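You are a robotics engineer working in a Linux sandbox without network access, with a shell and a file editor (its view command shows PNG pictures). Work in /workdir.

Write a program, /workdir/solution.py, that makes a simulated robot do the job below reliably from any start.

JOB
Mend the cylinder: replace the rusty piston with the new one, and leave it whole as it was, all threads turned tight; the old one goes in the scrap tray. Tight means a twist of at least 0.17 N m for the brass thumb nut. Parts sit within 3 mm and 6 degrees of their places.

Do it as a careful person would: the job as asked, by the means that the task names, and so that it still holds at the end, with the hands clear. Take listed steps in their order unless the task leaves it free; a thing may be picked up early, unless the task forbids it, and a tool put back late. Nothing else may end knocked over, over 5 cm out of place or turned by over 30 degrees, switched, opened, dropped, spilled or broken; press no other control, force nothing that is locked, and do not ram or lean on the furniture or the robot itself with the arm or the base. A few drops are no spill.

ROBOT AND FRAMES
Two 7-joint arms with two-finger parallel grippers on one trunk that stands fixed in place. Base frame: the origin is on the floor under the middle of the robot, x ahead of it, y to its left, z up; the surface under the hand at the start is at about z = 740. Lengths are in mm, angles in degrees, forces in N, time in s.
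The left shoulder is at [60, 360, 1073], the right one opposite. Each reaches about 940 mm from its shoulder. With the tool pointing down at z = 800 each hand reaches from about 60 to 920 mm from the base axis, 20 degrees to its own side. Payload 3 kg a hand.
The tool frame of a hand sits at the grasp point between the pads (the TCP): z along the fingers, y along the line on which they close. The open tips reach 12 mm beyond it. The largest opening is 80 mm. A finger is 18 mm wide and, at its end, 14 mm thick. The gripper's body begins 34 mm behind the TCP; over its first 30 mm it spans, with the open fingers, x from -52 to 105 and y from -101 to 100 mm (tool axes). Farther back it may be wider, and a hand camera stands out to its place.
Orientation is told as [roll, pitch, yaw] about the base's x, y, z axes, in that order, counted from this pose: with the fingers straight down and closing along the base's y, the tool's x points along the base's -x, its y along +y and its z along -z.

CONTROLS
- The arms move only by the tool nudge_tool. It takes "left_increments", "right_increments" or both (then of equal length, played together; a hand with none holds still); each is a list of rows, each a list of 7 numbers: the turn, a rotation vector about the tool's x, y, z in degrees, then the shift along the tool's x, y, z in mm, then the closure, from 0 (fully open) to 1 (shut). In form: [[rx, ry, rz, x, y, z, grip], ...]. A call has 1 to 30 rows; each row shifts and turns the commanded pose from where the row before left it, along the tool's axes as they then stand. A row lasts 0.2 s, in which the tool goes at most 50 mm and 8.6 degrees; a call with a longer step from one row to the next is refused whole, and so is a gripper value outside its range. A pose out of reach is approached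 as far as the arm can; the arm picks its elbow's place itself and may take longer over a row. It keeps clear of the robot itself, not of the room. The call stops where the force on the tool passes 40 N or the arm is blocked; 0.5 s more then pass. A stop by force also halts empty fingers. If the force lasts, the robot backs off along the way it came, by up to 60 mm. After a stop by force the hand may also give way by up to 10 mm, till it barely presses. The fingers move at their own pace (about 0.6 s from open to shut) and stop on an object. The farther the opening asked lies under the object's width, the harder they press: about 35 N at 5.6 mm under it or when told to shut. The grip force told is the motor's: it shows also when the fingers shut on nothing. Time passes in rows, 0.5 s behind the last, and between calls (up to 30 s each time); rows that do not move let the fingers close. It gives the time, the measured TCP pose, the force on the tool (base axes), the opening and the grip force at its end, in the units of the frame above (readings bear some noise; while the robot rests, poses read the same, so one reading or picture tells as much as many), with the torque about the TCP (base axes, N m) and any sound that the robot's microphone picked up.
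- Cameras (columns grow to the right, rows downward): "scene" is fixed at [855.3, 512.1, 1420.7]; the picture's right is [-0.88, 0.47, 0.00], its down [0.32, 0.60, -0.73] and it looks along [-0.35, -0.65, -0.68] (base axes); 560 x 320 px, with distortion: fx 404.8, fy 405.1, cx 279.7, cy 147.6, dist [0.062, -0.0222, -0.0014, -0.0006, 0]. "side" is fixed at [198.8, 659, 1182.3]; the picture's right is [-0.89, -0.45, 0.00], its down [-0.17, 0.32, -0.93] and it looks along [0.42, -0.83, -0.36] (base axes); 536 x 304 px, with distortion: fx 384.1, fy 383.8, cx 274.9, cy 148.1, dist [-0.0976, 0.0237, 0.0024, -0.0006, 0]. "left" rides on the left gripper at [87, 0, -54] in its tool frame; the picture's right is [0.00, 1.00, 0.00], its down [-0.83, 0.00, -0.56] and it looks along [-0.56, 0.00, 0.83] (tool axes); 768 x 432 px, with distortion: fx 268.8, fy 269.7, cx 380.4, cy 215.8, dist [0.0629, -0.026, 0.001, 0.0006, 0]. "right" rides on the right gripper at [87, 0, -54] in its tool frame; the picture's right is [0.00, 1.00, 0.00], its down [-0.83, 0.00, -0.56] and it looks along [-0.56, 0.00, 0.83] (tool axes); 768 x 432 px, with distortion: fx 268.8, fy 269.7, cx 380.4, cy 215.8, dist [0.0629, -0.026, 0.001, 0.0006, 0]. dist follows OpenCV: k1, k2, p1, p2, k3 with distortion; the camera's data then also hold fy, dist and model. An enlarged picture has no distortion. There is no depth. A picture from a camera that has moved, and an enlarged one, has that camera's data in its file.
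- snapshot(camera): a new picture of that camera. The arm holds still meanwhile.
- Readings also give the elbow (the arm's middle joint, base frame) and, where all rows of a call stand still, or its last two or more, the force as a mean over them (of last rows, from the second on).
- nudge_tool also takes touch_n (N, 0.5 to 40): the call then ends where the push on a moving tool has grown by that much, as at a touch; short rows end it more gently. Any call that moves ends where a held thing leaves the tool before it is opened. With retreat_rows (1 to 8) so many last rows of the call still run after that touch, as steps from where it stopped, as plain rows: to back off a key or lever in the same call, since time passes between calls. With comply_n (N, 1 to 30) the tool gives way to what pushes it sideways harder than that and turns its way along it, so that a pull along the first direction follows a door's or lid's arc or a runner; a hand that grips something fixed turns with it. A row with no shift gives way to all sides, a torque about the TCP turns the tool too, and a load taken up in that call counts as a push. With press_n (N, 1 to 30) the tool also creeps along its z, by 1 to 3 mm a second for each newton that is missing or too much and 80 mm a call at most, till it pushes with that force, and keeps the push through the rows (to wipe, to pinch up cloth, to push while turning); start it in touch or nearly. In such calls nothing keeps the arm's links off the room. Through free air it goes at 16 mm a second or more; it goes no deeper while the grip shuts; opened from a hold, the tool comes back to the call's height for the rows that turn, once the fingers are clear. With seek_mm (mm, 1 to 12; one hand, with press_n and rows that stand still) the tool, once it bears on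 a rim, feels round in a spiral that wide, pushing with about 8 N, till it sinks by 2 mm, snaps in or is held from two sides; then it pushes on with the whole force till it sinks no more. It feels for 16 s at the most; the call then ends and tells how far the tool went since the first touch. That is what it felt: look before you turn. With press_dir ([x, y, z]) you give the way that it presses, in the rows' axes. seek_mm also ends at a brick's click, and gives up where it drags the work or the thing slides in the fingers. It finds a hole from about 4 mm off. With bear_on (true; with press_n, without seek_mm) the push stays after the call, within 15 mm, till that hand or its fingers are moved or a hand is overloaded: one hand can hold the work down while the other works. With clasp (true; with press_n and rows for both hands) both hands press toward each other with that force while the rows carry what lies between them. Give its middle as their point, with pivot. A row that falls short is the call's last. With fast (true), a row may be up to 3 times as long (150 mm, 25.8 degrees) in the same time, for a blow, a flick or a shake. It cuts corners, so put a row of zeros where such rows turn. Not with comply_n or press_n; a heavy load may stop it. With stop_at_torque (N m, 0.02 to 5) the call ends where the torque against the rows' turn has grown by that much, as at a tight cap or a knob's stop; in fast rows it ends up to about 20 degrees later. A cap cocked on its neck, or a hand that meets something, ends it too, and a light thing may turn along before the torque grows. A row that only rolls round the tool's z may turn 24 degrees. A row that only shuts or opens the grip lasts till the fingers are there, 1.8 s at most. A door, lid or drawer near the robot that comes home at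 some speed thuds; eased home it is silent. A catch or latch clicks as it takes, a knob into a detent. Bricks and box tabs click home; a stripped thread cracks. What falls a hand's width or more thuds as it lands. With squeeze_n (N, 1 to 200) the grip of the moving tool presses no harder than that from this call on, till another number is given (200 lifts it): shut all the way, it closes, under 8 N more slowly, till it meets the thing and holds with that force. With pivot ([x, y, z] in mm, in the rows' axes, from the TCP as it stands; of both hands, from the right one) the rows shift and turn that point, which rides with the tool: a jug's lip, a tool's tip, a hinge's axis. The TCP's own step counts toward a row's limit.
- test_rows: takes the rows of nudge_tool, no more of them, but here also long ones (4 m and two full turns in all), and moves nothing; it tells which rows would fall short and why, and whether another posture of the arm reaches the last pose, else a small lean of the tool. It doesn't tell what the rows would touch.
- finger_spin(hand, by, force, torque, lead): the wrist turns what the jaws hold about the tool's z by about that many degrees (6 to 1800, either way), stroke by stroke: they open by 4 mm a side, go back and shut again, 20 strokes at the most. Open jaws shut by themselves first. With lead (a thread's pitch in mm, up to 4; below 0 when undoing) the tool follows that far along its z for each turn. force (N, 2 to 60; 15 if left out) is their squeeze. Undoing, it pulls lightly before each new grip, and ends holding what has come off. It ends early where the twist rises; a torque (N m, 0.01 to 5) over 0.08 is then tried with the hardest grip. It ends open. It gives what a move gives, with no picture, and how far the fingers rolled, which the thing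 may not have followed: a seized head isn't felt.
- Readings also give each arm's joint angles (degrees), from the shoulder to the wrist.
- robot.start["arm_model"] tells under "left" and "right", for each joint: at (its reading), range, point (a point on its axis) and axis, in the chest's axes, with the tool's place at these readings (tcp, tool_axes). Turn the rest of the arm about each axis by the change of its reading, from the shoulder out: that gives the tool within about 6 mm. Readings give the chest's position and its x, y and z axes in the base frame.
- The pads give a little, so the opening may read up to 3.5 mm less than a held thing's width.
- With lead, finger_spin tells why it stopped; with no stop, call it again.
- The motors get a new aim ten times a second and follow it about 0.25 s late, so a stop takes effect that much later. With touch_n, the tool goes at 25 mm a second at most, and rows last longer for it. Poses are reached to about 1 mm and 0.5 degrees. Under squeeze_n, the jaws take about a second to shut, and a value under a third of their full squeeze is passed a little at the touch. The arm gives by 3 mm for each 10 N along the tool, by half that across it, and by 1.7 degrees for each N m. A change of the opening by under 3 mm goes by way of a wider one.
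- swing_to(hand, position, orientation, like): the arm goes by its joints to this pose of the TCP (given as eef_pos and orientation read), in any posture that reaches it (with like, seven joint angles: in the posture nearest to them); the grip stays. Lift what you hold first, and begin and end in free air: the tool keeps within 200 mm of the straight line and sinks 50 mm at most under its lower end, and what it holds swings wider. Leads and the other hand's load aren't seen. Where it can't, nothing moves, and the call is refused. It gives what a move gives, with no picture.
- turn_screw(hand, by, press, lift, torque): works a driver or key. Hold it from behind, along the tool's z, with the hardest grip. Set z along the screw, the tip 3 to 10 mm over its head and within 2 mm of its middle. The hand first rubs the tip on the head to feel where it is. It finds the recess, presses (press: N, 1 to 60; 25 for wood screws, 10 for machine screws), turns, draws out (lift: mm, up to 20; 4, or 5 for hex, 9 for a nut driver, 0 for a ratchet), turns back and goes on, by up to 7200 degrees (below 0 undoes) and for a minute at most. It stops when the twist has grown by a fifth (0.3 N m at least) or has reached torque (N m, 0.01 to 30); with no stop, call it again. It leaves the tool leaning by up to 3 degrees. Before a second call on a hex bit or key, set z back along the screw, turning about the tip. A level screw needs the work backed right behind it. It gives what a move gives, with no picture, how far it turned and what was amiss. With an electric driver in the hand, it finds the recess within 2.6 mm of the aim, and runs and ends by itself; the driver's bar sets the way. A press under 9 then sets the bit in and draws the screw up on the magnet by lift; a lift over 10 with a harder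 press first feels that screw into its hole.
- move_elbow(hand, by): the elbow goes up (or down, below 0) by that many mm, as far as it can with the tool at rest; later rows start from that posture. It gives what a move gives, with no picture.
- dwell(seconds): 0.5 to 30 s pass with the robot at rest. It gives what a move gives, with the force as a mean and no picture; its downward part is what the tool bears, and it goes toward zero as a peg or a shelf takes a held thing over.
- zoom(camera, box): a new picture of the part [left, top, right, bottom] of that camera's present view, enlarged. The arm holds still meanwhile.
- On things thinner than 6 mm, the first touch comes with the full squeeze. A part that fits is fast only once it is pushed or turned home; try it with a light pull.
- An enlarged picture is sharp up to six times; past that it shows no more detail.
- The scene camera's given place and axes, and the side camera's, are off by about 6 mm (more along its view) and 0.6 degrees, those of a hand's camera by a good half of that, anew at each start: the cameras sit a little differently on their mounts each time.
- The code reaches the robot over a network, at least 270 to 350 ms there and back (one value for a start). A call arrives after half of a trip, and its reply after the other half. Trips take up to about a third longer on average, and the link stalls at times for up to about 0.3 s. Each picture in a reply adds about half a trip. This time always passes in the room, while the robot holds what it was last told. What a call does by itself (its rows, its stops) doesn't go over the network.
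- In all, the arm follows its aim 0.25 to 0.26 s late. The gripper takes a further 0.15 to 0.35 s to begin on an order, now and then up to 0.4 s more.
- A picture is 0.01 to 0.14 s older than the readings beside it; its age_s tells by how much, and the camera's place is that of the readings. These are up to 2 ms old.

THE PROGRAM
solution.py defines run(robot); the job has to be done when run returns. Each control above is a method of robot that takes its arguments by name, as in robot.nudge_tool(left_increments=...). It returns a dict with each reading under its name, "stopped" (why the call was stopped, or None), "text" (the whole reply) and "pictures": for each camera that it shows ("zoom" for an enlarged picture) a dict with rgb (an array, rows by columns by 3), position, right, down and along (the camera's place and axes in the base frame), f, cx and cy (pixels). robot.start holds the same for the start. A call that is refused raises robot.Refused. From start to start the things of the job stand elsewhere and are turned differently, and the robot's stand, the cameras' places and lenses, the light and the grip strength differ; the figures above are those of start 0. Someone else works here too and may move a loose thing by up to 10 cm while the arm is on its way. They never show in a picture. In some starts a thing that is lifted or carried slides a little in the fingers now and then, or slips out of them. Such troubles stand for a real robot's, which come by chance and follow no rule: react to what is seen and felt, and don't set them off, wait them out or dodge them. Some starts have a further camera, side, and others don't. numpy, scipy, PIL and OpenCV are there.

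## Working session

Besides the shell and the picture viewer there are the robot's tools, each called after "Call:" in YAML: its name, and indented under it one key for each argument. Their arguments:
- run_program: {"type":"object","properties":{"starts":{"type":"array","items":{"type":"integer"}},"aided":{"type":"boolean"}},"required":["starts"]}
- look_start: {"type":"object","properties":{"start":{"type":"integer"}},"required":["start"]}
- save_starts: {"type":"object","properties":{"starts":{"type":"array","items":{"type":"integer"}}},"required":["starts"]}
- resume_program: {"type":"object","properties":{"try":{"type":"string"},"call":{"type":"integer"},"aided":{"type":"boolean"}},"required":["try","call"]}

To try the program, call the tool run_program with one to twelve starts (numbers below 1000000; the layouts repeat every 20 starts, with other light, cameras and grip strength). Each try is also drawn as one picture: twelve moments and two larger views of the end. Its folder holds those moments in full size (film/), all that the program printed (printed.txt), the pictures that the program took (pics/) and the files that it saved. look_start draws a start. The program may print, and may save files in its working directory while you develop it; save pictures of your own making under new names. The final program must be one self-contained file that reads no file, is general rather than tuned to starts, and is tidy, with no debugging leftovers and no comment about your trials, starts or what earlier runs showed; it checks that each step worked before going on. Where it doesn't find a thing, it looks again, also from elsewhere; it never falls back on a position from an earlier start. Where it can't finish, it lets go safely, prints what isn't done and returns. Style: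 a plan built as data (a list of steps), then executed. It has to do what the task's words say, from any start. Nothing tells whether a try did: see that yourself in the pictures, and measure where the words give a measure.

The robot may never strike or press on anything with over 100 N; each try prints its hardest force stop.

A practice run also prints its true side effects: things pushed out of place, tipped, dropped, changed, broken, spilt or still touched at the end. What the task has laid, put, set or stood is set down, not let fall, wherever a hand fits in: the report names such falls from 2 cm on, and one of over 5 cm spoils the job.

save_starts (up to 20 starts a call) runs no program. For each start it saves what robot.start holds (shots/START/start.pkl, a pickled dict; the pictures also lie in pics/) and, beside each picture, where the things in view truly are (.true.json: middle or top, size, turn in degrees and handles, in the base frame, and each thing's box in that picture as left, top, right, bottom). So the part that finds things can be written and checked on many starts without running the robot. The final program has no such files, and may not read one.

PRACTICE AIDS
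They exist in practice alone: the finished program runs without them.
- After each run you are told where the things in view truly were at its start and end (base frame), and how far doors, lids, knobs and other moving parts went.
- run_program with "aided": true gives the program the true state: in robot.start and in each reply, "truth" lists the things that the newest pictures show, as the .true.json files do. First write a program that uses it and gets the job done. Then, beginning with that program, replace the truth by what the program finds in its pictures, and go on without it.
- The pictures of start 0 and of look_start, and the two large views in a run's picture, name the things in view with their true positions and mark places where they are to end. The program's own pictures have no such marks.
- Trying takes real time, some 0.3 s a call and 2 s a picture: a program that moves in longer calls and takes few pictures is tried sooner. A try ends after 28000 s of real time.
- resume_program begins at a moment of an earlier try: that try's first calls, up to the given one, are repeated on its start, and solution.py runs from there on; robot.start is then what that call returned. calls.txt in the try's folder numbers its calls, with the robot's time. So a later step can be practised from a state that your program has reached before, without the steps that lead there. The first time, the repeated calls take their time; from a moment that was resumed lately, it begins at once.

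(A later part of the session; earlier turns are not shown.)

```bash
cd /workdir; sed -n 1,300p src/p5.py
```

```text
# ---------------------------------------------------------------- the work

LOOKOUTS = ((420, 0, 1100), (420, 260, 1080), (420, -260, 1080), (560, 120, 1030), (560, -140, 1030), (300, 0, 1100))
CALIBRATION_VIEWS = ((0, 1000, 0), (0, 940, 110), (-65, 915, 0), (65, 915, 0), (0, 940, -110))  # turn, height, aside
TURNING_SQUEEZE, FULL_SQUEEZE = 25.0, 200.0
SNUG_TWIST, TIGHT_TWIST = 0.15, 0.27
OVER_BUSH = MAT_LEVEL + 115.5   # the lowest TCP at which fingers that turn a nut pass over the cover's bush
SHORT_OF_SEAT = 50.0            # by this angle a nut is left until its fellow is down too
MOST_STROKES = 16


class Job:
    """The skills. Each starts from whatever state things are in, so it can be tried again."""

    def __init__(self, robot):
        self.arms = [Arm(robot, name) for name in ("left", "right")]
        self.arm = None     # the one at work; the other rests out of its way
        self.bench = Bench()
        self.tried = []     # the arms and tool poses that the present step has tried

    @property
    def load(self):
        return self.arm.load if self.arm else None

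    def planner(self, thing):
        return Planner(self.bench, self.arms, thing, self.tried)

    # ---- getting about

    def use(self, arm):
        for other in self.arms:
            if other is not arm:
                other.go_to_rest()
        self.arm = arm

    def use_nearest(self, point):
        """Keep the arm at work if it has a load or reaches a point with ease, else take the nearer one."""
        tool = tool_pose(point, 0)
        if not self.load and (self.arm is None or self.arm.overreach(tool) > -30):
            self.use(min(self.arms, key=lambda arm: arm.overreach(tool)))

    def free_height(self, tool):
        points = corners_of(hand_boxes(self.arm.opening)).reshape(-1, 3)
        if self.load:
            points = np.r_[points, apply(self.load.grip, self.load.thing.kind.skin)]
        return self.bench.free_height(tool, -(points @ tool[2, :3]).min())

    def travel(self, target):
        """Go up, across over everything, and down to a pose."""
        ends = (self.arm.pose, target)
        height = max(map(self.free_height, ends))
        self.arm.move(*[raised(pose, height - pose[2, 3]) for pose in ends if pose[2, 3] < height - 2], target)

    def skim(self, target):
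        """Carry the load to a pose or over it, no higher than it must be to pass the things on its way."""
        arm = self.arm
        path = arm.path([raised(target, arm.pose[2, 3] - target[2, 3])], 20.0)
        least = self.bench.clear_heights(path, self.load)
        least[[0, -1]] = np.maximum(least[[0, -1]], (arm.pose[2, 3], target[2, 3]))
        hill = np.minimum(np.maximum.accumulate(least), np.maximum.accumulate(least[::-1])[::-1])
        rows_off = abs(np.subtract.outer(range(len(path)), range(len(path))))
        ramps = (hill - 22.0 * np.maximum(rows_off - 1, 0)).max(1)
        arm.glide([raised(pose, height - pose[2, 3])
                   for pose, height in zip([path[0], *path, path[-1]], [ramps[0], *ramps, least[-1]])], 31.0)

    def viewpoint(self, point, turn, height, aside=0.0):
        """The tool pose from which the camera looks at a point, or as near to that as the arm reaches."""
        arm = self.arm
        tool = tool_pose((0, 0, height), arm.bearing(point) + turn)
        for _ in range(2):
            camera = tool @ arm.mount
            aim = camera[:3, 3] + camera[:3, 2] * (point[2] - camera[2, 3]) / camera[2, 2]
            tool[:2, 3] += (point - aim + aside * tool[:3, 1])[:2]
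            tool[2, 3] = max(height, self.free_height(tool))
        return arm.within_reach(tool)

    # ---- looking

    def wide_views(self, near=None):
        """Views from one place after another, first round a pose if one is given."""
        for turn in (-40, 40, 0, -90, 90, 150) if near is not None else ():
            point = np.array([*near[:2, 3], MAT_LEVEL])
            self.use_nearest(point)
            self.travel(self.viewpoint(point, turn * self.arm.side, OVER_THINGS))
            yield self.arm.look()
        for position in LOOKOUTS:
            self.use_nearest(position)
            self.arm.rise(OVER_THINGS)
            self.arm.move(tool_pose(position, 0))
            yield self.arm.look()

    def survey(self):
        """Look round until the cylinder and the tray have been seen."""
        if not any(self.bench.tray in self.bench.take_in(view) for view in self.wide_views()):
            raise Setback("the cylinder and the tray are not both in sight")

    def overview(self):
        """Look over the whole mat; gives the loose things in sight."""
        self.travel(self.viewpoint(self.bench.cylinder[:3, 3], 0, OVER_THINGS))
        return self.bench.take_in(self.arm.look())

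    def find(self, thing):
        """Search for a loose thing and measure how it stands or lies."""
        views, ruled_out = [], []
        for view in self.wide_views(thing.pose):
            views.append(view)
            self.bench.note_leaflet(view)
            for point in self.bench.candidates(thing, views):
                if all(np.linalg.norm(point - other) > 20 for other in ruled_out):
                    pose = self.examine(thing, point)
                    if pose is not None:
                        return self.bench.settle(thing, pose)
                    ruled_out.append(point)
        raise Setback(f"the {thing.name} is nowhere to be seen")

    def examine(self, thing, point):
        """The thing's pose from the three clearest close views of a point; None if it is not there."""
        bench, kind, views = self.bench, thing.kind, []
        radius = np.linalg.norm(kind.skin - kind.middle, axis=1).max()
        self.use_nearest(point)
        tools = [self.viewpoint(point, turn * self.arm.side, point[2] + 120) for turn in (-50, 0, 50, 90, -90, 130, 170)]
        tools.sort(key=lambda tool: -min(16.0, bench.sight_gap(thing, point, (tool @ self.arm.mount)[:3, 3])))
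        for tool in tools[:3]:
            self.travel(tool)
            views.append(self.arm.look(point + lathe((0.8 * radius, 0)), 22.0))
        seen = [(view, bench.patch_of(view, thing, frame(point - kind.middle), 20.0)) for view in views]
        seen = [(view, patch) for view, patch in seen if patch]
        if kind is COVER and not seen:
            plates = [pose for pose in (bench.cover_on_its_back(view, point, 12.0) for view in views) if pose is not None]
            return plates[1] if len(plates) >= 2 else None
        return measure(kind, seen) if len(seen) >= 2 else None

    def locate(self, thing):
        """From just over a thing's place, make sure that it is there and measure it once more."""
        bench, kind, pose = self.bench, thing.kind, None
        if thing.fitted:
            return self.locate_cylinder()
        view = self.arm.look(apply(thing.pose, kind.skin if kind is COVER else kind.hull), 18.0)
        if kind is COVER and tilt_of(thing.pose) > 170:
            plate = bench.cover_on_its_back(view, thing.pose[:3, 3], 12.0)
            pose = None if plate is None else frame((plate - thing.pose)[:3, 3]) @ thing.pose
        elif patch := bench.patch_of(view, thing, thing.pose, 12.0):
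            pose, miss = fit_outline(kind, [(view, patch)], thing.pose, (20, 20, 0, 0, 0, 0), axes=np.eye(4))
            pose = pose if miss < (0.7 if tilt_of(pose) < 0.1 else 1.5) else None
        if pose is None:
            thing.sure = False
            raise Setback(f"the {thing.name} is not as it was last seen")
        plate = fit_plate(view, COVER_PLATE, pose) if kind is COVER and bench.stands_on_mat(thing) else None
        thing.pose = pose if plate is None else upright(pose[:3, 3], yaw_of(plate))

    def locate_cylinder(self):
        """Make sure of the cylinder's place by its base plate, or else by the bush of the cover on it."""
        bench, before, cover = self.bench, self.bench.cylinder, self.bench.cover
        view = self.arm.look(apply(before, slab(*BASE_PLATE[:2], (BASE_PLATE[2], ROD_TOP - 30))), 12.0)
        seen = bench.note_cylinder(view, 1.0) or cover.fitted and bench.patch_of(view, cover, bench.pose_of(cover), 2.5)
        if not seen or apart(before, bench.cylinder) > 10:
            raise Setback("the cylinder is not where it was last seen")

    def see_grip(self):
        """The load's pose in the tool's frame, as the camera makes it out."""
        arm, load, kind = self.arm, self.load, self.load.thing.kind
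        view = arm.look(apply(arm.pose @ load.seen, kind.hull), 18.0)
        tool = view.given @ inverse(arm.mount)
        patch = self.bench.patch_of(view, load.thing, tool @ load.seen, 30.0)
        for spread in ((0.5, 0.5, 2, 0, 1.5, 0), (3, 0.5, 10, 0, 20, 0)) if patch else ():
            pose, miss = fit_outline(kind, [(view, patch)], tool @ load.seen, spread, axes=tool)
            if miss < 0.5:
                return inverse(tool) @ pose
        load.exact = False
        raise Setback(f"the {load.thing.name} does not sit in the fingers as it should")

    def check_grip(self):
        """Allow for it if the load has slid in the fingers."""
        load = self.load
        if not load.exact or load.thing.kind is RUSTY_PISTON:
            return
        seen = self.see_grip()
        slide = inverse(load.seen) @ seen
        before, now = (apply(inverse(self.arm.mount) @ grip, load.thing.kind.middle) for grip in (load.seen, seen))
        if np.linalg.norm(np.cross(before, now)) / np.linalg.norm(now) < 0.7 and turned(load.seen, seen) < 3:
            return
        load.exact = apart(load.seen, seen) < 8 and turned(load.seen, seen) < 8
        load.grip, load.seen = load.grip @ slide, seen
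        if not load.exact:
            raise Setback(f"the {load.thing.name} slid in the fingers")

    # ---- handling

    def take(self, thing, place):
        """Get a thing into a hand that can bring it to a place, by way of the mat if need be."""
        for _ in range(3):
            in_sight = self.overview()
            if not self.load:
                if not thing.fitted and not (thing.sure and thing in in_sight):
                    self.find(thing)
                self.pick_up(thing, place)
            planner = self.planner(thing)
            if planner.delivery(self.arm, self.load, place)[1] is not None:
                return
            if planner.delivery(self.arm, self.load, "mat")[1] is None:
                self.hand_over()
            if place == "mat":
                return
            self.set_down("mat")
        raise Setback(f"no hand can bring the {thing.name} to the {place}")

    def reach_for(self, thing, hold, tool):
        """Bring the open jaws round a thing."""
        arm, before = self.arm, self.bench.pose_of(thing)
        self.tried.append((arm, tool))
        if abs(arm.opening - hold.opening) > 1.5:
            arm.set_jaws(hold.opening)
        self.travel(raised(tool, HOVER))
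        self.locate(thing)
        arm.approach(self.bench.pose_of(thing) @ inverse(before) @ tool)

    def pick_up(self, thing, place):
        choice = self.planner(thing).pick(place, self.arm)
        if choice is None:
            thing.sure = False
            raise Setback(f"no hand can get at the {thing.name}")
        arm, load, tool = choice
        self.use(arm)
        self.reach_for(thing, load.hold, tool)
        if thing.fitted and thing.kind is NUT:
            self.unscrew(thing)
        else:
            arm.set_jaws(0, squeeze_n=FULL_SQUEEZE)
            self.check_width(thing, load.hold)
            load.grip[[0, 2], 3] = (inverse(arm.pose) @ self.bench.pose_of(thing))[[0, 2], 3]
        was_fitted = thing.fitted
        arm.load, load.seen = load, load.grip
        thing.pose, thing.fitted, thing.sure = arm.pose @ load.grip, False, True
        clear = raised(arm.pose, thing.entry + 6 - thing.proud) if was_fitted else raised(withdrawn(arm.pose, 7), 2)
        if arm.creep(clear, 9.0, 3.0):
            arm.play([arm.row()])
            self.let_go()
            thing.fitted, thing.sure = was_fitted, False
            raise Setback(f"the {thing.name} does not come away")
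        thing.proud = 0.0
        if load.exact and thing.kind is not RUSTY_PISTON:
            load.seen = self.see_grip()

    def check_width(self, thing, hold):
        if abs(self.arm.opening - hold.width) > 2.5:
            thing.sure = False
            raise Setback(f"the fingers missed the {thing.name}")

    def let_go(self):
        load, self.arm.load = self.load, None
        self.arm.set_jaws(load.hold.opening)

    def hand_over(self):
        """Pass the load to the other hand, in a grip with which it can be stood on the mat."""
        giver, load = self.arm, self.load
        _, meeting = self.planner(load.thing).meeting(giver, load)
        if meeting is None:
            raise Setback(f"the hands cannot pass on the {load.thing.name}")
        tool, other, taken = meeting
        taker = next(arm for arm in self.arms if arm is not giver)
        outposts = {arm: frame((0, -60 * arm.side, 0)) @ withdrawn(pose, 170) for arm, pose in ((giver, tool), (taker, other))}
        standing = {arm: tool_pose(pose[:3, 3], tool_yaw(pose)) for arm, pose in outposts.items()}
        self.travel(standing[giver])
        try:
            taker.set_jaws(taken.hold.opening)
            taker.move(standing[taker], outposts[taker])
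            giver.move(outposts[giver], tool)
            other = giver.pose @ inverse(tool) @ other
            taker.move(withdrawn(other, 45))
            taker.approach(other)
            taker.set_jaws(0, squeeze_n=FULL_SQUEEZE)
            if abs(taker.opening - taken.hold.width) > 2.5:
                raise Setback(f"the {taker.name} hand missed the {load.thing.name}")
            self.let_go()
            self.arm, taker.load = taker, taken
        finally:
            for arm in sorted(self.arms, key=lambda arm: arm.load is not None):
                if not arm.load:
                    arm.set_jaws(max(load.hold.opening, taken.hold.opening))
                arm.move(withdrawn(arm.pose, 45), outposts[arm], standing[arm])
            self.use(self.arm)

    def carry(self, place, height):
        """Bring the load's foot at least to this height over a place; gives the pose that it is to have there."""
        load = self.load
        _, tool = self.planner(load.thing).delivery(self.arm, load, place, self.arm.pose)
        if tool is None:
            raise Setback(f"the {self.arm.name} hand cannot bring the {load.thing.name} to the {place}")
        self.tried.append((self.arm, tool))
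        self.skim(raised(tool, height - apply(tool @ load.grip, load.thing.kind.skin)[:, 2].min()))
        return tool @ load.grip

    def set_down(self, place):
        """Put the load down on the mat or in the tray."""
        arm, load, thing, bench = self.arm, self.load, self.load.thing, self.bench
        goal = self.carry(place, MAT_LEVEL)
        if place == "tray" and not (bench.note_thing(arm.look(), bench.tray)
                                    and bench.in_tray(apply(goal, (0, 0, 45)), 40)):
            raise Setback("the tray is not where it was last seen")
        self.check_grip()
```

```bash
cd /workdir; sed -n 300,600p src/p5.py
```

```text
        self.check_grip()
        tool = goal @ inverse(load.grip)
        touched = arm.creep(raised(tool, 10), 4.0, 4.0) or arm.creep(raised(tool, -18), 3.0, 1.5)
        early = arm.pose[2, 3] - tool[2, 3]
        load.exact = load.exact and touched and place == "mat" and early < 6
        if not touched or early > thing.kind.play + 7:
            raise Setback(f"the {thing.name} did not touch down where it should")
        self.let_go()
        if load.exact:
            thing.pose = upright((*thing.pose[:2, 3], MAT_LEVEL), yaw_of(thing.pose))
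        thing.sure = load.exact
        arm.rise(arm.pose[2, 3] + HOVER)

    def insert(self):
        """Lower the load into its place on the cylinder; a nut comes to rest on the start of its thread."""
        arm, load, thing, bench = self.arm, self.load, self.load.thing, self.bench
        seat = inverse(bench.cylinder) @ self.carry("cylinder", MAT_LEVEL + ROD_TOP + 18)
        self.locate_cylinder()
        self.check_grip()
        proud = THREAD_LENGTH if thing.kind is NUT else 0.0
        tool = bench.cylinder @ seat @ inverse(load.grip)
        arm.approach(raised(tool, thing.entry + 4))
        arm.creep(raised(arm.pose, tool[2, 3] + proud - 4 - arm.pose[2, 3]), 5.0, 1.5)
        for _ in range(2):
            if arm.pose[2, 3] > tool[2, 3] + proud + 2.5:
                arm.play([arm.row()] * 3, press_n=8.0, seek_mm=4.0, press_dir=(-arm.pose[2, :3]).tolist())
        if arm.pose[2, 3] > tool[2, 3] + proud + 2.5:
            arm.creep(raised(arm.pose, tool[2, 3] + thing.entry + 10 - arm.pose[2, 3]), 15.0)
            raise Setback(f"the {thing.name} does not go into its place")
        thing.fitted, thing.proud, arm.load = True, proud, None

    # ---- turning a nut

    def over_nut(self, nut, yaw):
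        x, y, z = apply(self.bench.pose_of(nut), NUT.hull.max(0) * (0, 0, 1))
        return tool_pose((x, y, max(z, OVER_BUSH)), yaw)

    def wind_up(self, nut, way, sink=0.0):
        """Open the jaws, roll back for a new stroke and centre on the nut."""
        arm = self.arm
        arm.play([arm.row(shift=(0, 0, sink))] + arm.jaw_rows(NUT.holds[0].opening)
                 + arm.roll_rows(-way * arm.roll_room(-way)))
        arm.approach(self.over_nut(nut, tool_yaw(arm.pose)))

    def turn(self, nut, angle, pace, squeeze, then=(), **options):
        """Grip a nut and turn it clockwise by an angle; gives how far the hand went and whether it was stopped."""
        arm, before = self.arm, self.arm.yaw()
        gripping = arm.jaw_rows(0) if arm.closure < 1 else []
        stopped = arm.play(gripping + arm.roll_rows(angle, pace) + [arm.row(shift=(0, 0, z)) for z in then],
                           squeeze_n=squeeze, **options)
        self.check_width(nut, NUT.holds[0])
        angle = before - arm.yaw()
        nut.proud = min(THREAD_LENGTH, nut.proud - THREAD_PITCH * angle / 360)
        return angle, bool(stopped)

    def unscrew(self, nut):
        """Turn a nut back, stroke by stroke, until a light pull shows that it is free."""
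        arm, pull = self.arm, 0.0
        for _ in range(MOST_STROKES):
            self.wind_up(nut, -1, pull)
            angle = arm.roll_room(-1)
            pull = 3.0 if nut.proud + THREAD_PITCH * angle / 360 > THREAD_LENGTH else 0.0
            self.turn(nut, -angle, 24.0, TURNING_SQUEEZE, then=(-pull, 0, 0, 0) if pull else ())
            if pull and arm.force[2] > -2:
                arm.play([arm.row(shift=(0, 0, -1.5))] + [arm.row()] * 3, squeeze_n=FULL_SQUEEZE)
                if arm.force[2] > -2:
                    return
        raise Setback(f"the {nut.name} does not come off")

    def screw_down(self, nut, angle, pace, squeeze):
        """Turn a nut down, stroke by stroke, by an angle or until it is snug; gives how far it went."""
        arm, done, snug = self.arm, 0.0, False
        while not snug and done < angle - 8:
            if arm.roll_room(1) < 30:
                self.wind_up(nut, 1)
            stroke, snug = self.turn(nut, min(angle - done, arm.roll_room(1)), pace, squeeze, stop_at_torque=SNUG_TWIST)
            done += stroke
        return done

    def reach_for_nut(self, nut):
        """Bring the open jaws round a nut on its stud, with room to turn it either way."""
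        self.use_nearest(self.bench.pose_of(nut)[:3, 3])
        self.reach_for(nut, NUT.holds[0], self.over_nut(nut, self.arm.middle_yaw(self.over_nut(nut, 0)) + 60))

    def leave_nut(self, nut):
        """Let go of a nut and look down on it; gives how far over its seat it is."""
        arm, pose = self.arm, self.bench.pose_of(nut)
        arm.set_jaws(NUT.holds[0].opening)
        arm.rise(arm.pose[2, 3] + HOVER)
        view = arm.look(apply(pose, NUT.hull), 14.0)
        patch = self.bench.patch_of(view, nut, pose, 10.0)
        if patch is None:
            raise Setback(f"the {nut.name} does not show on its stud")
        return nut.proud + fit_outline(NUT, [(view, patch)], pose, (0.2, 0.2, 10, 0, 0, 0))[0][2, 3] - pose[2, 3]

    # ---- the steps

    def calibrate(self):
        """Find how the hand cameras really sit, and the cylinder's exact place, from views of the two nuts."""
        bench, seen, miss = self.bench, [], np.inf
        for arm in sorted(self.arms, key=lambda arm: arm is not self.arm):
            self.use(arm)
            for turn, height, aside in CALIBRATION_VIEWS:
                self.travel(self.viewpoint(apply(bench.cylinder, (0, 0, NUT_SEAT + 10)), turn, height, aside))
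                view = arm.look(np.concatenate([apply(bench.pose_of(nut), NUT.hull) for nut in bench.nuts]), 20.0)
                patches = [(view.patch_of(NUT, bench.pose_of(nut), 18.0), nut) for nut in bench.nuts]
                seen += [(arm.name, view, patch, nut) for patch, nut in patches if patch]
                if len(seen) >= 2:
                    corrections, bench.cylinder, miss = fit_cameras(seen, bench.cylinder)
                    for each in self.arms:
                        each.correction = corrections.get(each.name, np.eye(4))
        if len(seen) < 12 or miss > 0.35:
            for arm in self.arms:
                arm.correction = np.eye(4)
            self.overview()
            raise Setback("the views of the nuts do not agree")

    def find_spare(self, name):
        self.overview()
        self.find(self.bench.things[name])

    def set_aside(self, name):
        thing = self.bench.things[name]
        if not (self.load or thing.fitted or thing.sure):
            self.find(thing)
        if self.load or not self.bench.stands_on_mat(thing):
            self.take(thing, "mat")
            self.set_down("mat")
            self.locate(thing) if thing.sure else self.find(thing)
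        if thing.fitted or thing.pose[2, 3] > MAT_LEVEL + 30:
            raise Setback(f"the {name} is not on the mat")

    def scrap(self, name):
        bench, thing = self.bench, self.bench.things[name]
        if not (self.load or thing.fitted or thing.sure):
            self.find(thing)
        if self.load or not bench.in_tray(bench.pose_of(thing)[:3, 3]) or self.planner(thing).pick("tray", self.arm):
            self.take(thing, "tray")
            self.set_down("tray")
            self.find(thing)
        if thing.fitted or not bench.in_tray(thing.pose[:3, 3]):
            raise Setback(f"the {name} is not in the tray")

    def fit(self, name):
        thing = self.bench.things[name]
        self.take(thing, "cylinder")
        opening = self.load.hold.opening
        self.insert()
        self.arm.set_jaws(opening)
        self.arm.rise(self.free_height(self.arm.pose))

    def screw_on(self, name):
        """Run a nut down to just short of the cover, which one nut alone would tilt."""
        nut = self.bench.things[name]
        self.take(nut, "cylinder")
        self.insert()
        self.screw_down(nut, 360 * THREAD_LENGTH / THREAD_PITCH - SHORT_OF_SEAT, 24.0, TURNING_SQUEEZE)
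        proud = self.leave_nut(nut)
        if proud > 2.0:
            nut.proud = proud
            raise Setback(f"the {name} stopped short of the cover")

    def seat_cover(self):
        """Draw the cover down flat: one nut is eased back until the other meets it after a short turn."""
        first, second = self.bench.nuts
        for _ in range(4):
            self.reach_for_nut(first)
            self.screw_down(first, 720.0, 4.0, FULL_SQUEEZE)
            self.turn(first, -25.0, 8.0, FULL_SQUEEZE)
            self.leave_nut(first)
            self.reach_for_nut(second)
            angle = self.screw_down(second, 720.0, 4.0, FULL_SQUEEZE)
            self.leave_nut(second)
            if angle < 130:
                return
        raise Setback("the cover does not come down flat")

    def tighten(self, name):
        """Turn a nut on in small steps until it bears the full twist."""
        nut, twists = self.bench.things[name], [0.0]
        self.reach_for_nut(nut)
        while np.mean(twists[-2:]) < TIGHT_TWIST and len(twists) < 45:
            self.turn(nut, 2.0, 2.0, FULL_SQUEEZE)
            twists.append(self.arm.twist)
        if abs(self.leave_nut(nut)) > 2.5 or np.mean(twists[-2:]) < TIGHT_TWIST:
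            raise Setback(f"the {name} is not tight yet")

    def stand_clear(self):
        self.use(None)

    def recover(self):
        """After a setback: open fingers that hold nothing loose, and get up out of the way."""
        arm = self.arm
        if arm is None or self.bench.cylinder is None:
            return
        if not arm.load and arm.closure > 0.99:
            arm.set_jaws(min(80.0, arm.opening + 9))
        for each in self.arms:
            if each.stuck:
                each.unknot()
        arm.rise(self.free_height(arm.pose))
        self.use(arm)

    def put_load_away(self):
        """Stand the load on the mat, or failing that lower it on to whatever is under it."""
        try:
            if self.load:
                self.set_down("mat")
        finally:
            if self.load:
                self.arm.creep(raised(self.arm.pose, TABLE_LEVEL - self.arm.pose[2, 3]), 4.0, 3.0)
                self.let_go()

    def give_up(self):
        """Put down whatever is held and take the hands away."""
        for action in (self.recover, self.put_load_away, self.stand_clear):
            try:
                action()
            except Exception as trouble:
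                print(f"While stopping: {trouble}")


@dataclass(frozen=True)
class Step:
    words: str
    skill: callable
    subjects: tuple = ()


PLAN = [
    Step("find the cylinder and the tray", Job.survey),
    Step("calibrate the hand cameras", Job.calibrate),
    Step("find the new piston", Job.find_spare, ("new piston",)),
    Step("take off the first nut", Job.set_aside, ("first nut",)),
    Step("take off the second nut", Job.set_aside, ("second nut",)),
    Step("take off the cover", Job.set_aside, ("cover",)),
    Step("put the rusty piston in the tray", Job.scrap, ("rusty piston",)),
    Step("fit the new piston", Job.fit, ("new piston",)),
    Step("fit the cover", Job.fit, ("cover",)),
    Step("screw on the first nut", Job.screw_on, ("first nut",)),
    Step("screw on the second nut", Job.screw_on, ("second nut",)),
    Step("draw the cover down flat", Job.seat_cover),
    Step("tighten the first nut", Job.tighten, ("first nut",)),
    Step("tighten the second nut", Job.tighten, ("second nut",)),
    Step("take the hands away", Job.stand_clear),
]
ATTEMPTS = 8


def carry_out(job, step):
    """Try a step until it works; gives whether it did."""
    job.tried.clear()
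    for attempt in range(ATTEMPTS):
        try:
            if attempt:
                job.recover()
            step.skill(job, *step.subjects)
            return True
        except Exception as setback:
            print(f"Setback while trying to {step.words}: {setback}.")
    return False


def run(robot):
    job = Job(robot)
    for index, step in enumerate(PLAN):
        if not carry_out(job, step):
            job.give_up()
            print("Not done: " + "; ".join(later.words for later in PLAN[index:]) + ".")
            return
    print("The cylinder is mended.")
```

```bash
cd /workdir; cat build.py; cat dev/harness.py; cat dev/stress.py; cat dev/e6.py; cat t10.py; cat t20.py; ls dev; ls runs | tail -30
```

```text
"""python3 build.py [final] [from=RUN:STEP] [until=N] [extra=dev/x.py] [skip=1,2]"""
import sys,glob,pickle,base64,zlib
a=dict((x.split('=')+[1])[:2] for x in sys.argv[1:])
s=''.join(open(f).read() for f in sorted(glob.glob('src/p*.py')))
if 'final' not in a:
    s+=open('dev/harness.py').read()
    if 'from' in a:
        r,i=a['from'].split(':'); f=glob.glob(f'runs/{r}*/state_{i}.pkl')[0]; raw=open(f,'rb').read()
        s+=f'_OPT["state"]={base64.b64encode(zlib.compress(raw))!r}\n'; print(f,'call',pickle.loads(raw)[1])
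    if 'until' in a: s+=f'_OPT["until"]={a["until"]}\n'
    if 'skip' in a: s+=f'_OPT["skip"]=[{a["skip"]}]\n'
    if 'extra' in a: s+=open(a['extra']).read()
compile(s,'solution.py','exec'); open('solution.py','w').write(s); print(len(s.splitlines()),'lines')


# ================================================================ development harness (not part of the final program)
import pickle as _pk, base64 as _b64, zlib as _zl, traceback as _tb, builtins as _bi, time as _time
np.set_printoptions(precision=2, suppress=True, linewidth=200)
_OPT = {}
_LOG = []


def _log(*a):
    _LOG.append(" ".join(map(str, a)))


def print(*a):
    import sys
    if sys.exc_info()[0] not in (None, Setback):
        _bi.print("BUG", _tb.format_exc()[-700:])
        _log(_tb.format_exc())
    _log(*a)
    _bi.print(*a)


def _p(pose):
    if pose is None:
        return "None"
    if pose[2, 2] < -0.3:
        return f"{pose[:3, 3]} tyaw {tool_yaw(pose):.1f} lean {lean_of(pose):.1f}"
    return f"{pose[:3, 3]} yaw {yaw_of(pose):.2f} tilt {tilt_of(pose):.1f}"


class _Spy:
    def __init__(self, robot, count):
        self._r, self.count, self.start, self.Refused = robot, count, robot.start, robot.Refused
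        self.truth, self.pics, self.last_truth, self.keys = {}, [], [], set()

    def __getattr__(self, name):
        def call(**k):
            self.count += 1
            d = getattr(self._r, name)(**k)
            hand = next((h for h in ("left", "right") if f"{h}_increments" in k), None)
            if hand:
                o = {a: b for a, b in k.items() if "incr" not in a}
                g = lambda key: d.get(f"{hand}_{key}")
                _log(f"  #{self.count} t{d['time']} {hand[0]} n{len(k[hand + '_increments'])} {o or ''} p{g('eef_pos')} o{g('orientation')} "
                     f"F{g('mean force') or g('ft_force')} Tz{g('wrist_torque')[2]} op{g('opening')} J{[round(v) for v in g('joint angles')]} E{[round(v) for v in g('elbow')]}"
                     + (f" STOP {d['stopped'].replace('the force on the tool changed by as much as was asked', 'TOUCH').split('; the commanded')[0][:260]}" if d["stopped"] else ""))
                if "seek_mm" in k or _OPT.get("text") or any(w in d["text"] for w in ("crack", "thud", "click", "sound", "heard")):
                    _log("     TEXT", " | ".join(l for l in d["text"].split("\n") if not l.startswith(("left_", "right_", "chest")))[:600])
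                if "crack" in d["text"]:
                    print("CRACK at", self.count)
            else:
                _log(f"  #{self.count} {name} {k}")
                for pic in d.get("pictures", {}).values():
                    self.pics.append((self.count, k.get("camera"), {**pic, "truth": d.get("truth")}))
            if not hand:
                self.last_truth = d.get("truth") or []
            for t in d.get("truth") or []:
                if "centre" in t:
                    key = (t["name"], tuple(t["centre"]), t["tilt"], t["yaw"])
                    if not hand and key not in self.truth:
                        self.truth[key] = 1
                        _log("     TRUTH", *key)
            return d
        return call


def _dump(job):
    b = job.bench
    return dict(arm=job.arm and job.arm.name,
                arms={a.name: {**{k: v for k, v in a.__dict__.items() if k not in ("robot", "lens", "load")},
                               "lens": a.lens.__dict__} for a in job.arms},
                things={n: {k: v for k, v in t.__dict__.items() if k in ("fitted", "proud", "pose", "sure")} for n, t in b.things.items()},
                bench={k: v for k, v in b.__dict__.items() if k not in ("things", "nuts", "tray", "cover")})


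def _load(state, robot):
    job = Job.__new__(Job)
    job.bench, job.arms, job.tried = Bench(), [], []
    job.bench.__dict__.update(state["bench"])
    for n, t in state["things"].items():
        job.bench.things[n].__dict__.update(t)
    for n, d in state["arms"].items():
        a = Arm.__new__(Arm)
        job.arms.append(a)
        a.__dict__.update(d)
        a.lens = Lens.__new__(Lens)
        a.lens.__dict__.update(d["lens"])
        a.robot, a.load = robot, None
    job.arm = next((a for a in job.arms if a.name == state["arm"]), None)
    return job


def _trace(owner, name, show):
    inner = owner[name] if isinstance(owner, dict) else getattr(owner, name)

    def outer(*a, **k):
        t = _time.process_time()
        r = inner(*a, **k)
        t = _time.process_time() - t
        text = show(r, *a)
        if text is not None:
            _log(f"     {name}:", text, f"({t:.1f}s)" if t > 1 else "")
        return r
    owner.__setitem__(name, outer) if isinstance(owner, dict) else setattr(owner, name, outer)


def _ld(load):
    return f"hold {load.hold.centre} short {load.hold.short} exact {load.exact} grip turn {turn_of(load.grip @ FINGERS_DOWN)}"


_trace(globals(), "fit_cameras", lambda r, seen, c: f"n{len(seen)} " + " ".join(f"{k} {v[:3, 3]} {turn_of(v)}" for k, v in r[0].items()) + f" cyl {_p(r[1])} miss {r[2]:.2f}")
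_trace(globals(), "fit_plate", lambda r, v, pl, g, *a: f"{pl[0]} {_p(r)}" + ("" if r is None else f" d {r[:2, 3] - g[:2, 3]} {yaw_of(r) - yaw_of(g):.2f}"))
_trace(globals(), "fit_outline", lambda r, kind, seen, g, sp, *a: None if sp[3] > 30 or sp[5] > 30 else f"{kind.colour} n{len(seen)} {_p(r[0])} miss {r[1]:.2f} d {r[0][:3, 3] - g[:3, 3]}")
_trace(globals(), "measure", lambda r, kind, seen, *a: f"{kind.colour} n{len(seen)} {_p(r)}" + ("" if r is None else f" axis {r[:3, 2]}"))
_trace(Bench, "candidates", lambda r, b, t, v: f"{t.name} " + " ".join(str(p.round()) for p in r))
_trace(Bench, "settle", lambda r, b, t, p: f"{t.name} fitted {t.fitted} proud {t.proud:.1f} {_p(t.pose)}")
_trace(Bench, "take_in", lambda r, b, v: "; ".join(f"{t.name} {t.pose[:3, 3].round()}{'' if t.sure else '?'}" for t in r))
_trace(Job, "see_grip", lambda r, job: f"{r[:3, 3]} vs grip {job.load.grip[:3, 3]} turn {turn_of(inverse(job.load.grip) @ r)}")
_trace(Planner, "pick", lambda r, pl, place, a: f"{pl.thing.name} -> {place}: " + (f"{r[0].name} {_p(r[2])} {_ld(r[1])}" if r else "None"))
_trace(Job, "carry", lambda r, job, *a: _p(r))
_trace(Job, "turn", lambda r, job, nut, *a: f"{r[0]:.1f} {'STOPPED' * r[1]} proud {nut.proud:.2f} twist {job.arm.twist:.2f}")
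_trace(Job, "leave_nut", lambda r, job, nut: f"{nut.name} seen {r:.2f} reckoned {nut.proud:.2f}")


def run(robot):
    first, count = 0, 0
    if "state" in _OPT:
        first, count, state = _pk.loads(_zl.decompress(_b64.b64decode(_OPT["state"])))
    spy = _OPT["spy"] = _Spy(robot, count)
    job = _load(state, spy) if "state" in _OPT else Job(spy)
    try:
        if "before" in _OPT:
            _OPT["before"](job)
        for index, step in list(enumerate(PLAN))[first:_OPT.get("until")]:
            if index in _OPT.get("skip", ()):
                continue
            _log(f"STEP {index} at call {spy.count}: {step.words}")
            _pk.dump((index, spy.count, _dump(job)), open(f"state_{index}.pkl", "wb"))
            if not carry_out(job, step):
                job.give_up()
                print("Not done from", step.words)
                return
        _pk.dump((index + 1, spy.count, _dump(job)), open(f"state_{index + 1}.pkl", "wb"))
        if "after" in _OPT:
            _OPT["after"](job)
        print("FINISHED at call", spy.count)
    except Exception:
        print(_tb.format_exc())
    finally:
        _pk.dump(spy.pics, open("pics.pkl", "wb"))
        open("log.txt", "w").write("\n".join(_LOG) + "\n")


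# lets go of loads at random moments of a carry, to practise the recovery
_rng = np.random.default_rng(_OPT.get("seed", 0))
_NAMES = {"first nut": "brass thumb nut", "second nut": "brass thumb nut", "cover": "cylinder cover",
          "rusty piston": "rusty piston", "new piston": "new piston"}
_drops = {}
_plain_move = Arm.move


def _truth_of(job, thing, near):
    ts = [t for t in _OPT["spy"].last_truth if t["name"] == _NAMES[thing.name] and "centre" in t]
    others = [apply(p, o.kind.middle) for o, p in job.bench.others(thing) if o.kind is thing.kind]
    ts = [t for t in ts if all(np.linalg.norm(t["centre"] - p) > 8 for p in others)]
    return min(ts, key=lambda t: np.linalg.norm(t["centre"] - near)) if ts else None


def _move(arm, *targets, step=35.0):
    load = arm.load
    if load and len(targets) > 1 and lean_of(targets[-1]) < 40 and _OPT.get("armed") and _drops.get((_OPT["job"].step, load.thing.name), 0) < _OPT.get("most", 1) and _rng.random() < _OPT.get("p", 0.7):
        _drops[_OPT["job"].step, load.thing.name] = _drops.get((_OPT["job"].step, load.thing.name), 0) + 1
        rows = arm.rows_through(targets, step)
        cyl = _OPT["job"].bench.cylinder[:2, 3]
        pose, w = arm.pose, []
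        for r in rows:
            pose = pose @ frame(r[3:6], r[:3])
            w.append(1.0 + _OPT.get("near", 1.5) * (np.linalg.norm(pose[:2, 3] - cyl) < 100) * (np.linalg.norm(r[3:5]) > 3))
        k = _rng.choice(len(rows), p=np.array(w) / sum(w))
        k = max(0, k - 1)
        rows = rows[max(0, k + 4 - 30):k + 4] if not arm.play(rows[:max(0, k + 4 - 30)]) else []
        k = min(k, 26)
        for r in rows[k:]:
            r[6] = 1 - (load.hold.width + 7) / 80
        arm.load = None
        arm.play(rows)
        arm.set_jaws(0)
        arm.load = load
        load.thing.pose = arm.pose @ load.grip
        print(f"DROP {load.thing.name} at {apply(inverse(_OPT['job'].bench.cylinder), load.thing.pose[:3, 3]).round()}")
        arm.lose_load()
    _plain_move(arm, *targets, step=step)


Arm.move = _move
_plain_find, _plain_carry, _plain_out = Job.find, Job.carry, carry_out


def _carry(job, *a):
    _OPT["armed"] = True
    try:
        return _plain_carry(job, *a)
    finally:
        _OPT["armed"] = False


def _find(job, thing):
    near = thing.pose[:3, 3].copy() if thing.pose is not None else np.array([600., 0, 760])
    try:
        _plain_find(job, thing)
    except Setback:
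        job.overview()
        t = _truth_of(job, thing, near)
        print("NOT FOUND", thing.name, t and (t["centre"], t["tilt"], t["yaw"]))
        if t and t["centre"][2] > 700 and ("seen", thing.name) not in _drops:
            _drops["seen", thing.name] = 1
            job.examine(thing, np.array(t["centre"]))
        raise
    t = _truth_of(job, thing, thing.pose[:3, 3])
    middle = apply(thing.pose, (0, 0, {NUT: 7.5, COVER: 13}.get(thing.kind, 47)))
    if t and (job.step, thing.name) in _drops or t and abs(t["tilt"] - tilt_of(thing.pose)) > 4:
        print(f"FOUND #{_OPT['spy'].count} {thing.name} at {apply(inverse(job.bench.cylinder), t['centre']).round()} tilt {t['tilt']} seen {tilt_of(thing.pose):.0f} off {(middle - t['centre']).round(1)}")


def carry_out(job, step, refused):
    _OPT["job"], job.step = job, step.words
    return _plain_out(job, step, refused)


Job.find, Job.carry = _find, _carry
ATTEMPTS = 4
PLAN[9:] = [Step("fit nut 1", Job.fit, ("first nut",)), Step("fit nut 2", Job.fit, ("second nut",))] + [
    Step(f"{w} {n} again {i}", f, (n,)) for i in range(2) for w, f in (("take off", Job.set_aside), ("fit", Job.fit)) for n in ("first nut", "second nut")]


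def _before(job):
    global _rng
    _rng = np.random.default_rng(int(abs(job.arms[0].pose[:3, 3]).sum() * 1000) + _OPT.get("seed", 0))


_OPT["before"] = _before


def _after(job):
    for way in (1, -1):
        for nut in job.bench.nuts:
            print("PROBE", nut.name, way)
            job.reach_for_fitted(nut)
            arm = job.arm
            arm.set_jaws(0, squeeze_n=FULL_SQUEEZE)
            y0, out = arm.yaw(), []
            for i in range(10):
                arm.play(arm.roll_rows(1.5 * way, 1.5) + [arm.row()])
                out.append(f"{y0 - arm.yaw():.1f}:{arm.twist:.2f}")
            print("CURVE", nut.name, way, *out)
            job.let_go_of(nut)
            job.measure_height(nut)


_OPT["after"] = _after
# offline planner test
import time,pickle,numpy as np
exec(open('solution.py').read())
class R: pass
def mk(s):
    r=R(); r.start=pickle.load(open(f'shots/{s}/start.pkl','rb')); job=Job(r)
    from truth import truth
    b=job.bench
    for t in truth(s):
        n=t['name']
        if n=='demonstration cylinder': b.cylinder=upright((*t['centre'][:2],MAT_LEVEL),t['yaw'])
        if n=='scrap tray': b.tray.pose=upright((*t['centre'][:2],MAT_LEVEL),t['yaw'])
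        if n=='new piston': b.things[n].pose=upright((*t['centre'][:2],MAT_LEVEL),0)
        if n=='cylinder service board':
            b.mat=upright((*t['centre'][:2],MAT_LEVEL),t['yaw']+90); b.mat_half=np.array([158,398.])
    b.mat_seen=(b.beyond_mat(GRID)<0).astype(np.uint8)
    return job
def show(job,thing,place):
    t=time.time(); pl=job.planner(thing); c=pl.pick(place,job.arms[0])
    print(thing.name,place,f'{time.time()-t:.1f}s', c and (c[0].name,_p(c[2]),_ld(c[1])))
    if c:
        for to in (place,'mat','other hand'):
            cost,r=pl.delivery(c[0],c[1],to)
            if r is not None:
                print('     ',to,round(cost,2),_p(r) if to!='other hand' else (_p(r[0]),r[0][:3,2],_p(r[1]),r[1][:3,2],_ld(r[2]))); break
if __name__=='__main__':
  for s in (0,1,15,19):
    job=mk(s); b=job.bench; T=b.things; print('==',s)
    p=T['new piston']
    if s in (15,19):
        c=np.array((751,163,778) if s==15 else (753,-40,778.)); ax=np.array([np.sin(np.radians(62)),0,np.cos(np.radians(62))])
        p.pose=lying(c-38.5*ax,NEW_PISTON,0,62)
    for n in ('first nut','second nut','cover','rusty piston'):
        show(job,T[n],'tray' if 'rusty' in n else 'mat'); T[n].fitted=False
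        T[n].pose=job.planner(T[n]).goals('tray' if 'rusty' in n else 'mat')[0]
    show(job,p,'cylinder')
    if s==0:
        for yaw in (0,90,200):
            p.pose=lying((560,-100,752+19.5),NEW_PISTON,yaw,98); show(job,p,'cylinder')
        p.pose=upright((600,180,752)); 
        r=T['rusty piston']; r.pose=lying((560,-100,752+14),RUSTY_PISTON,30,98); show(job,r,'tray'); r.pose=b.tray.pose
    p.fitted=True
    for n in ('cover','first nut','second nut'):
        if s==0:
            keep=T[n].pose
            T[n].pose=keep@frame((0,0,26 if n=='cover' else 15),(0,180,0)); show(job,T[n],'cylinder')
            if n=='first nut': T[n].pose=lying(keep[:3,3]+(0,0,12.4),NUT,20,90); show(job,T[n],'cylinder')
            T[n].pose=keep
        show(job,T[n],'cylinder'); T[n].fitted=True
# all 3-view examinations of nuts in aided runs: whole-silhouette fits and bore contrast
from t17 import *
from dataclasses import replace
import time
WH=lathe((7.5,0.0),(11.8,3.5),(12.4,4.3),(12.4,14.2),(11.8,15.0))
WHOLE=replace(NUT,hull=WH,core=WH)
def cases():
    for f in sorted(glob.glob('runs/01[245]*/log.txt')):
        run=f.split('/')[1]; last=0; prev=''
        L=open(f).read().split('\n')
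        for i,l in enumerate(L):
            m=re.match(r'\s+#(\d+) zoom',l)
            if m: last=int(m[1])
            if 'measure: brass' in l and 'None' not in l and 'nut' in L[i+1]:
                yield run,last,np.array(re.search(r'n\d \[(.*?)\]',l)[1].split(),float),float(re.search(r'tilt (\S+)',l)[1])
def bore(seen,pose):
    total=0
    for view,_ in seen:
        end=15.0*(apply(inverse(pose),view.pose[:3,3])[2]>0)
        b,f=(view.sample(view.light,apply(pose,lathe((r,end))),0.0).mean() for r in (2.2,5.2))
        total+=(f-b)/(f+b+1)
    return total/len(seen)
if __name__=='__main__':
  done=set()
  for run,c,p,t in cases():
    key=(run,tuple((p/4).round()))
    if key in done: continue
    done.add(key)
    vs=views(run,c); g=frame(p) if t<1 else frame(p-(0,0,9))
    seen=[(v,v.patch_of(NUT,g,20)) for v in vs]; seen=[s for s in seen if s[1]]
    if len(seen)<2: print(run,c,'few'); continue
    mid=crossing(seen)
    tr=[x for x in (vs[-1].truth or []) if 'nut' in x['name'] and 'centre' in x and np.linalg.norm(x['centre']-mid)<12]
    up,m0=fit_outline(WHOLE,seen,lying(mid,WHOLE,0,0),(20,20,20,0,0,0))
    fits=sorted([fit_outline(WHOLE,seen,lying(mid,WHOLE,yaw,tilt),(20,20,20,60,60,0)) for yaw in range(0,360,60) for tilt in (30,80)],key=lambda f:f[1])
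    p1,m1=fits[0]; fl=lambda p:p@frame((0,0,18.5),(0,180,0))
    m2=fit_outline(WHOLE,seen,fl(p1),(20,20,20,60,60,0))[1]
    print(run[-2:],c,len(seen),'true',[(x['tilt'],x['centre'][2]) for x in tr],f'| up miss {m0:.2f} z {up[2,3]:.1f} bore {bore(seen,up):.2f}/{bore(seen,fl(up)):.2f} | free miss {m1:.2f}/{m2:.2f} tilt {tilt_of(p1):.0f} bore {bore(seen,p1):.2f}/{bore(seen,fl(p1)):.2f}',[(apply(p1,(0,0,7.5))-x['centre']).round(1) for x in tr],flush=True)
    _=[t for t in list(__import__('t17')._c) if t!=run and __import__('t17')._c.pop(t)]
e1.py
e2.py
e3.py
e4.py
e5.py
e6.py
e7.py
harness.py
lib0.py
stress.py
012_start26
012_start27
012_start32
012_start35
012_start39
013_start27
014_start40
014_start41
014_start42
014_start43
014_start44
014_start45
014_start46
014_start47
014_start48
014_start49
014_start52
014_start55
015_start60
015_start61
015_start62
015_start63
015_start64
015_start65
015_start66
015_start67
015_start68
015_start69
015_start70
015_start71
```

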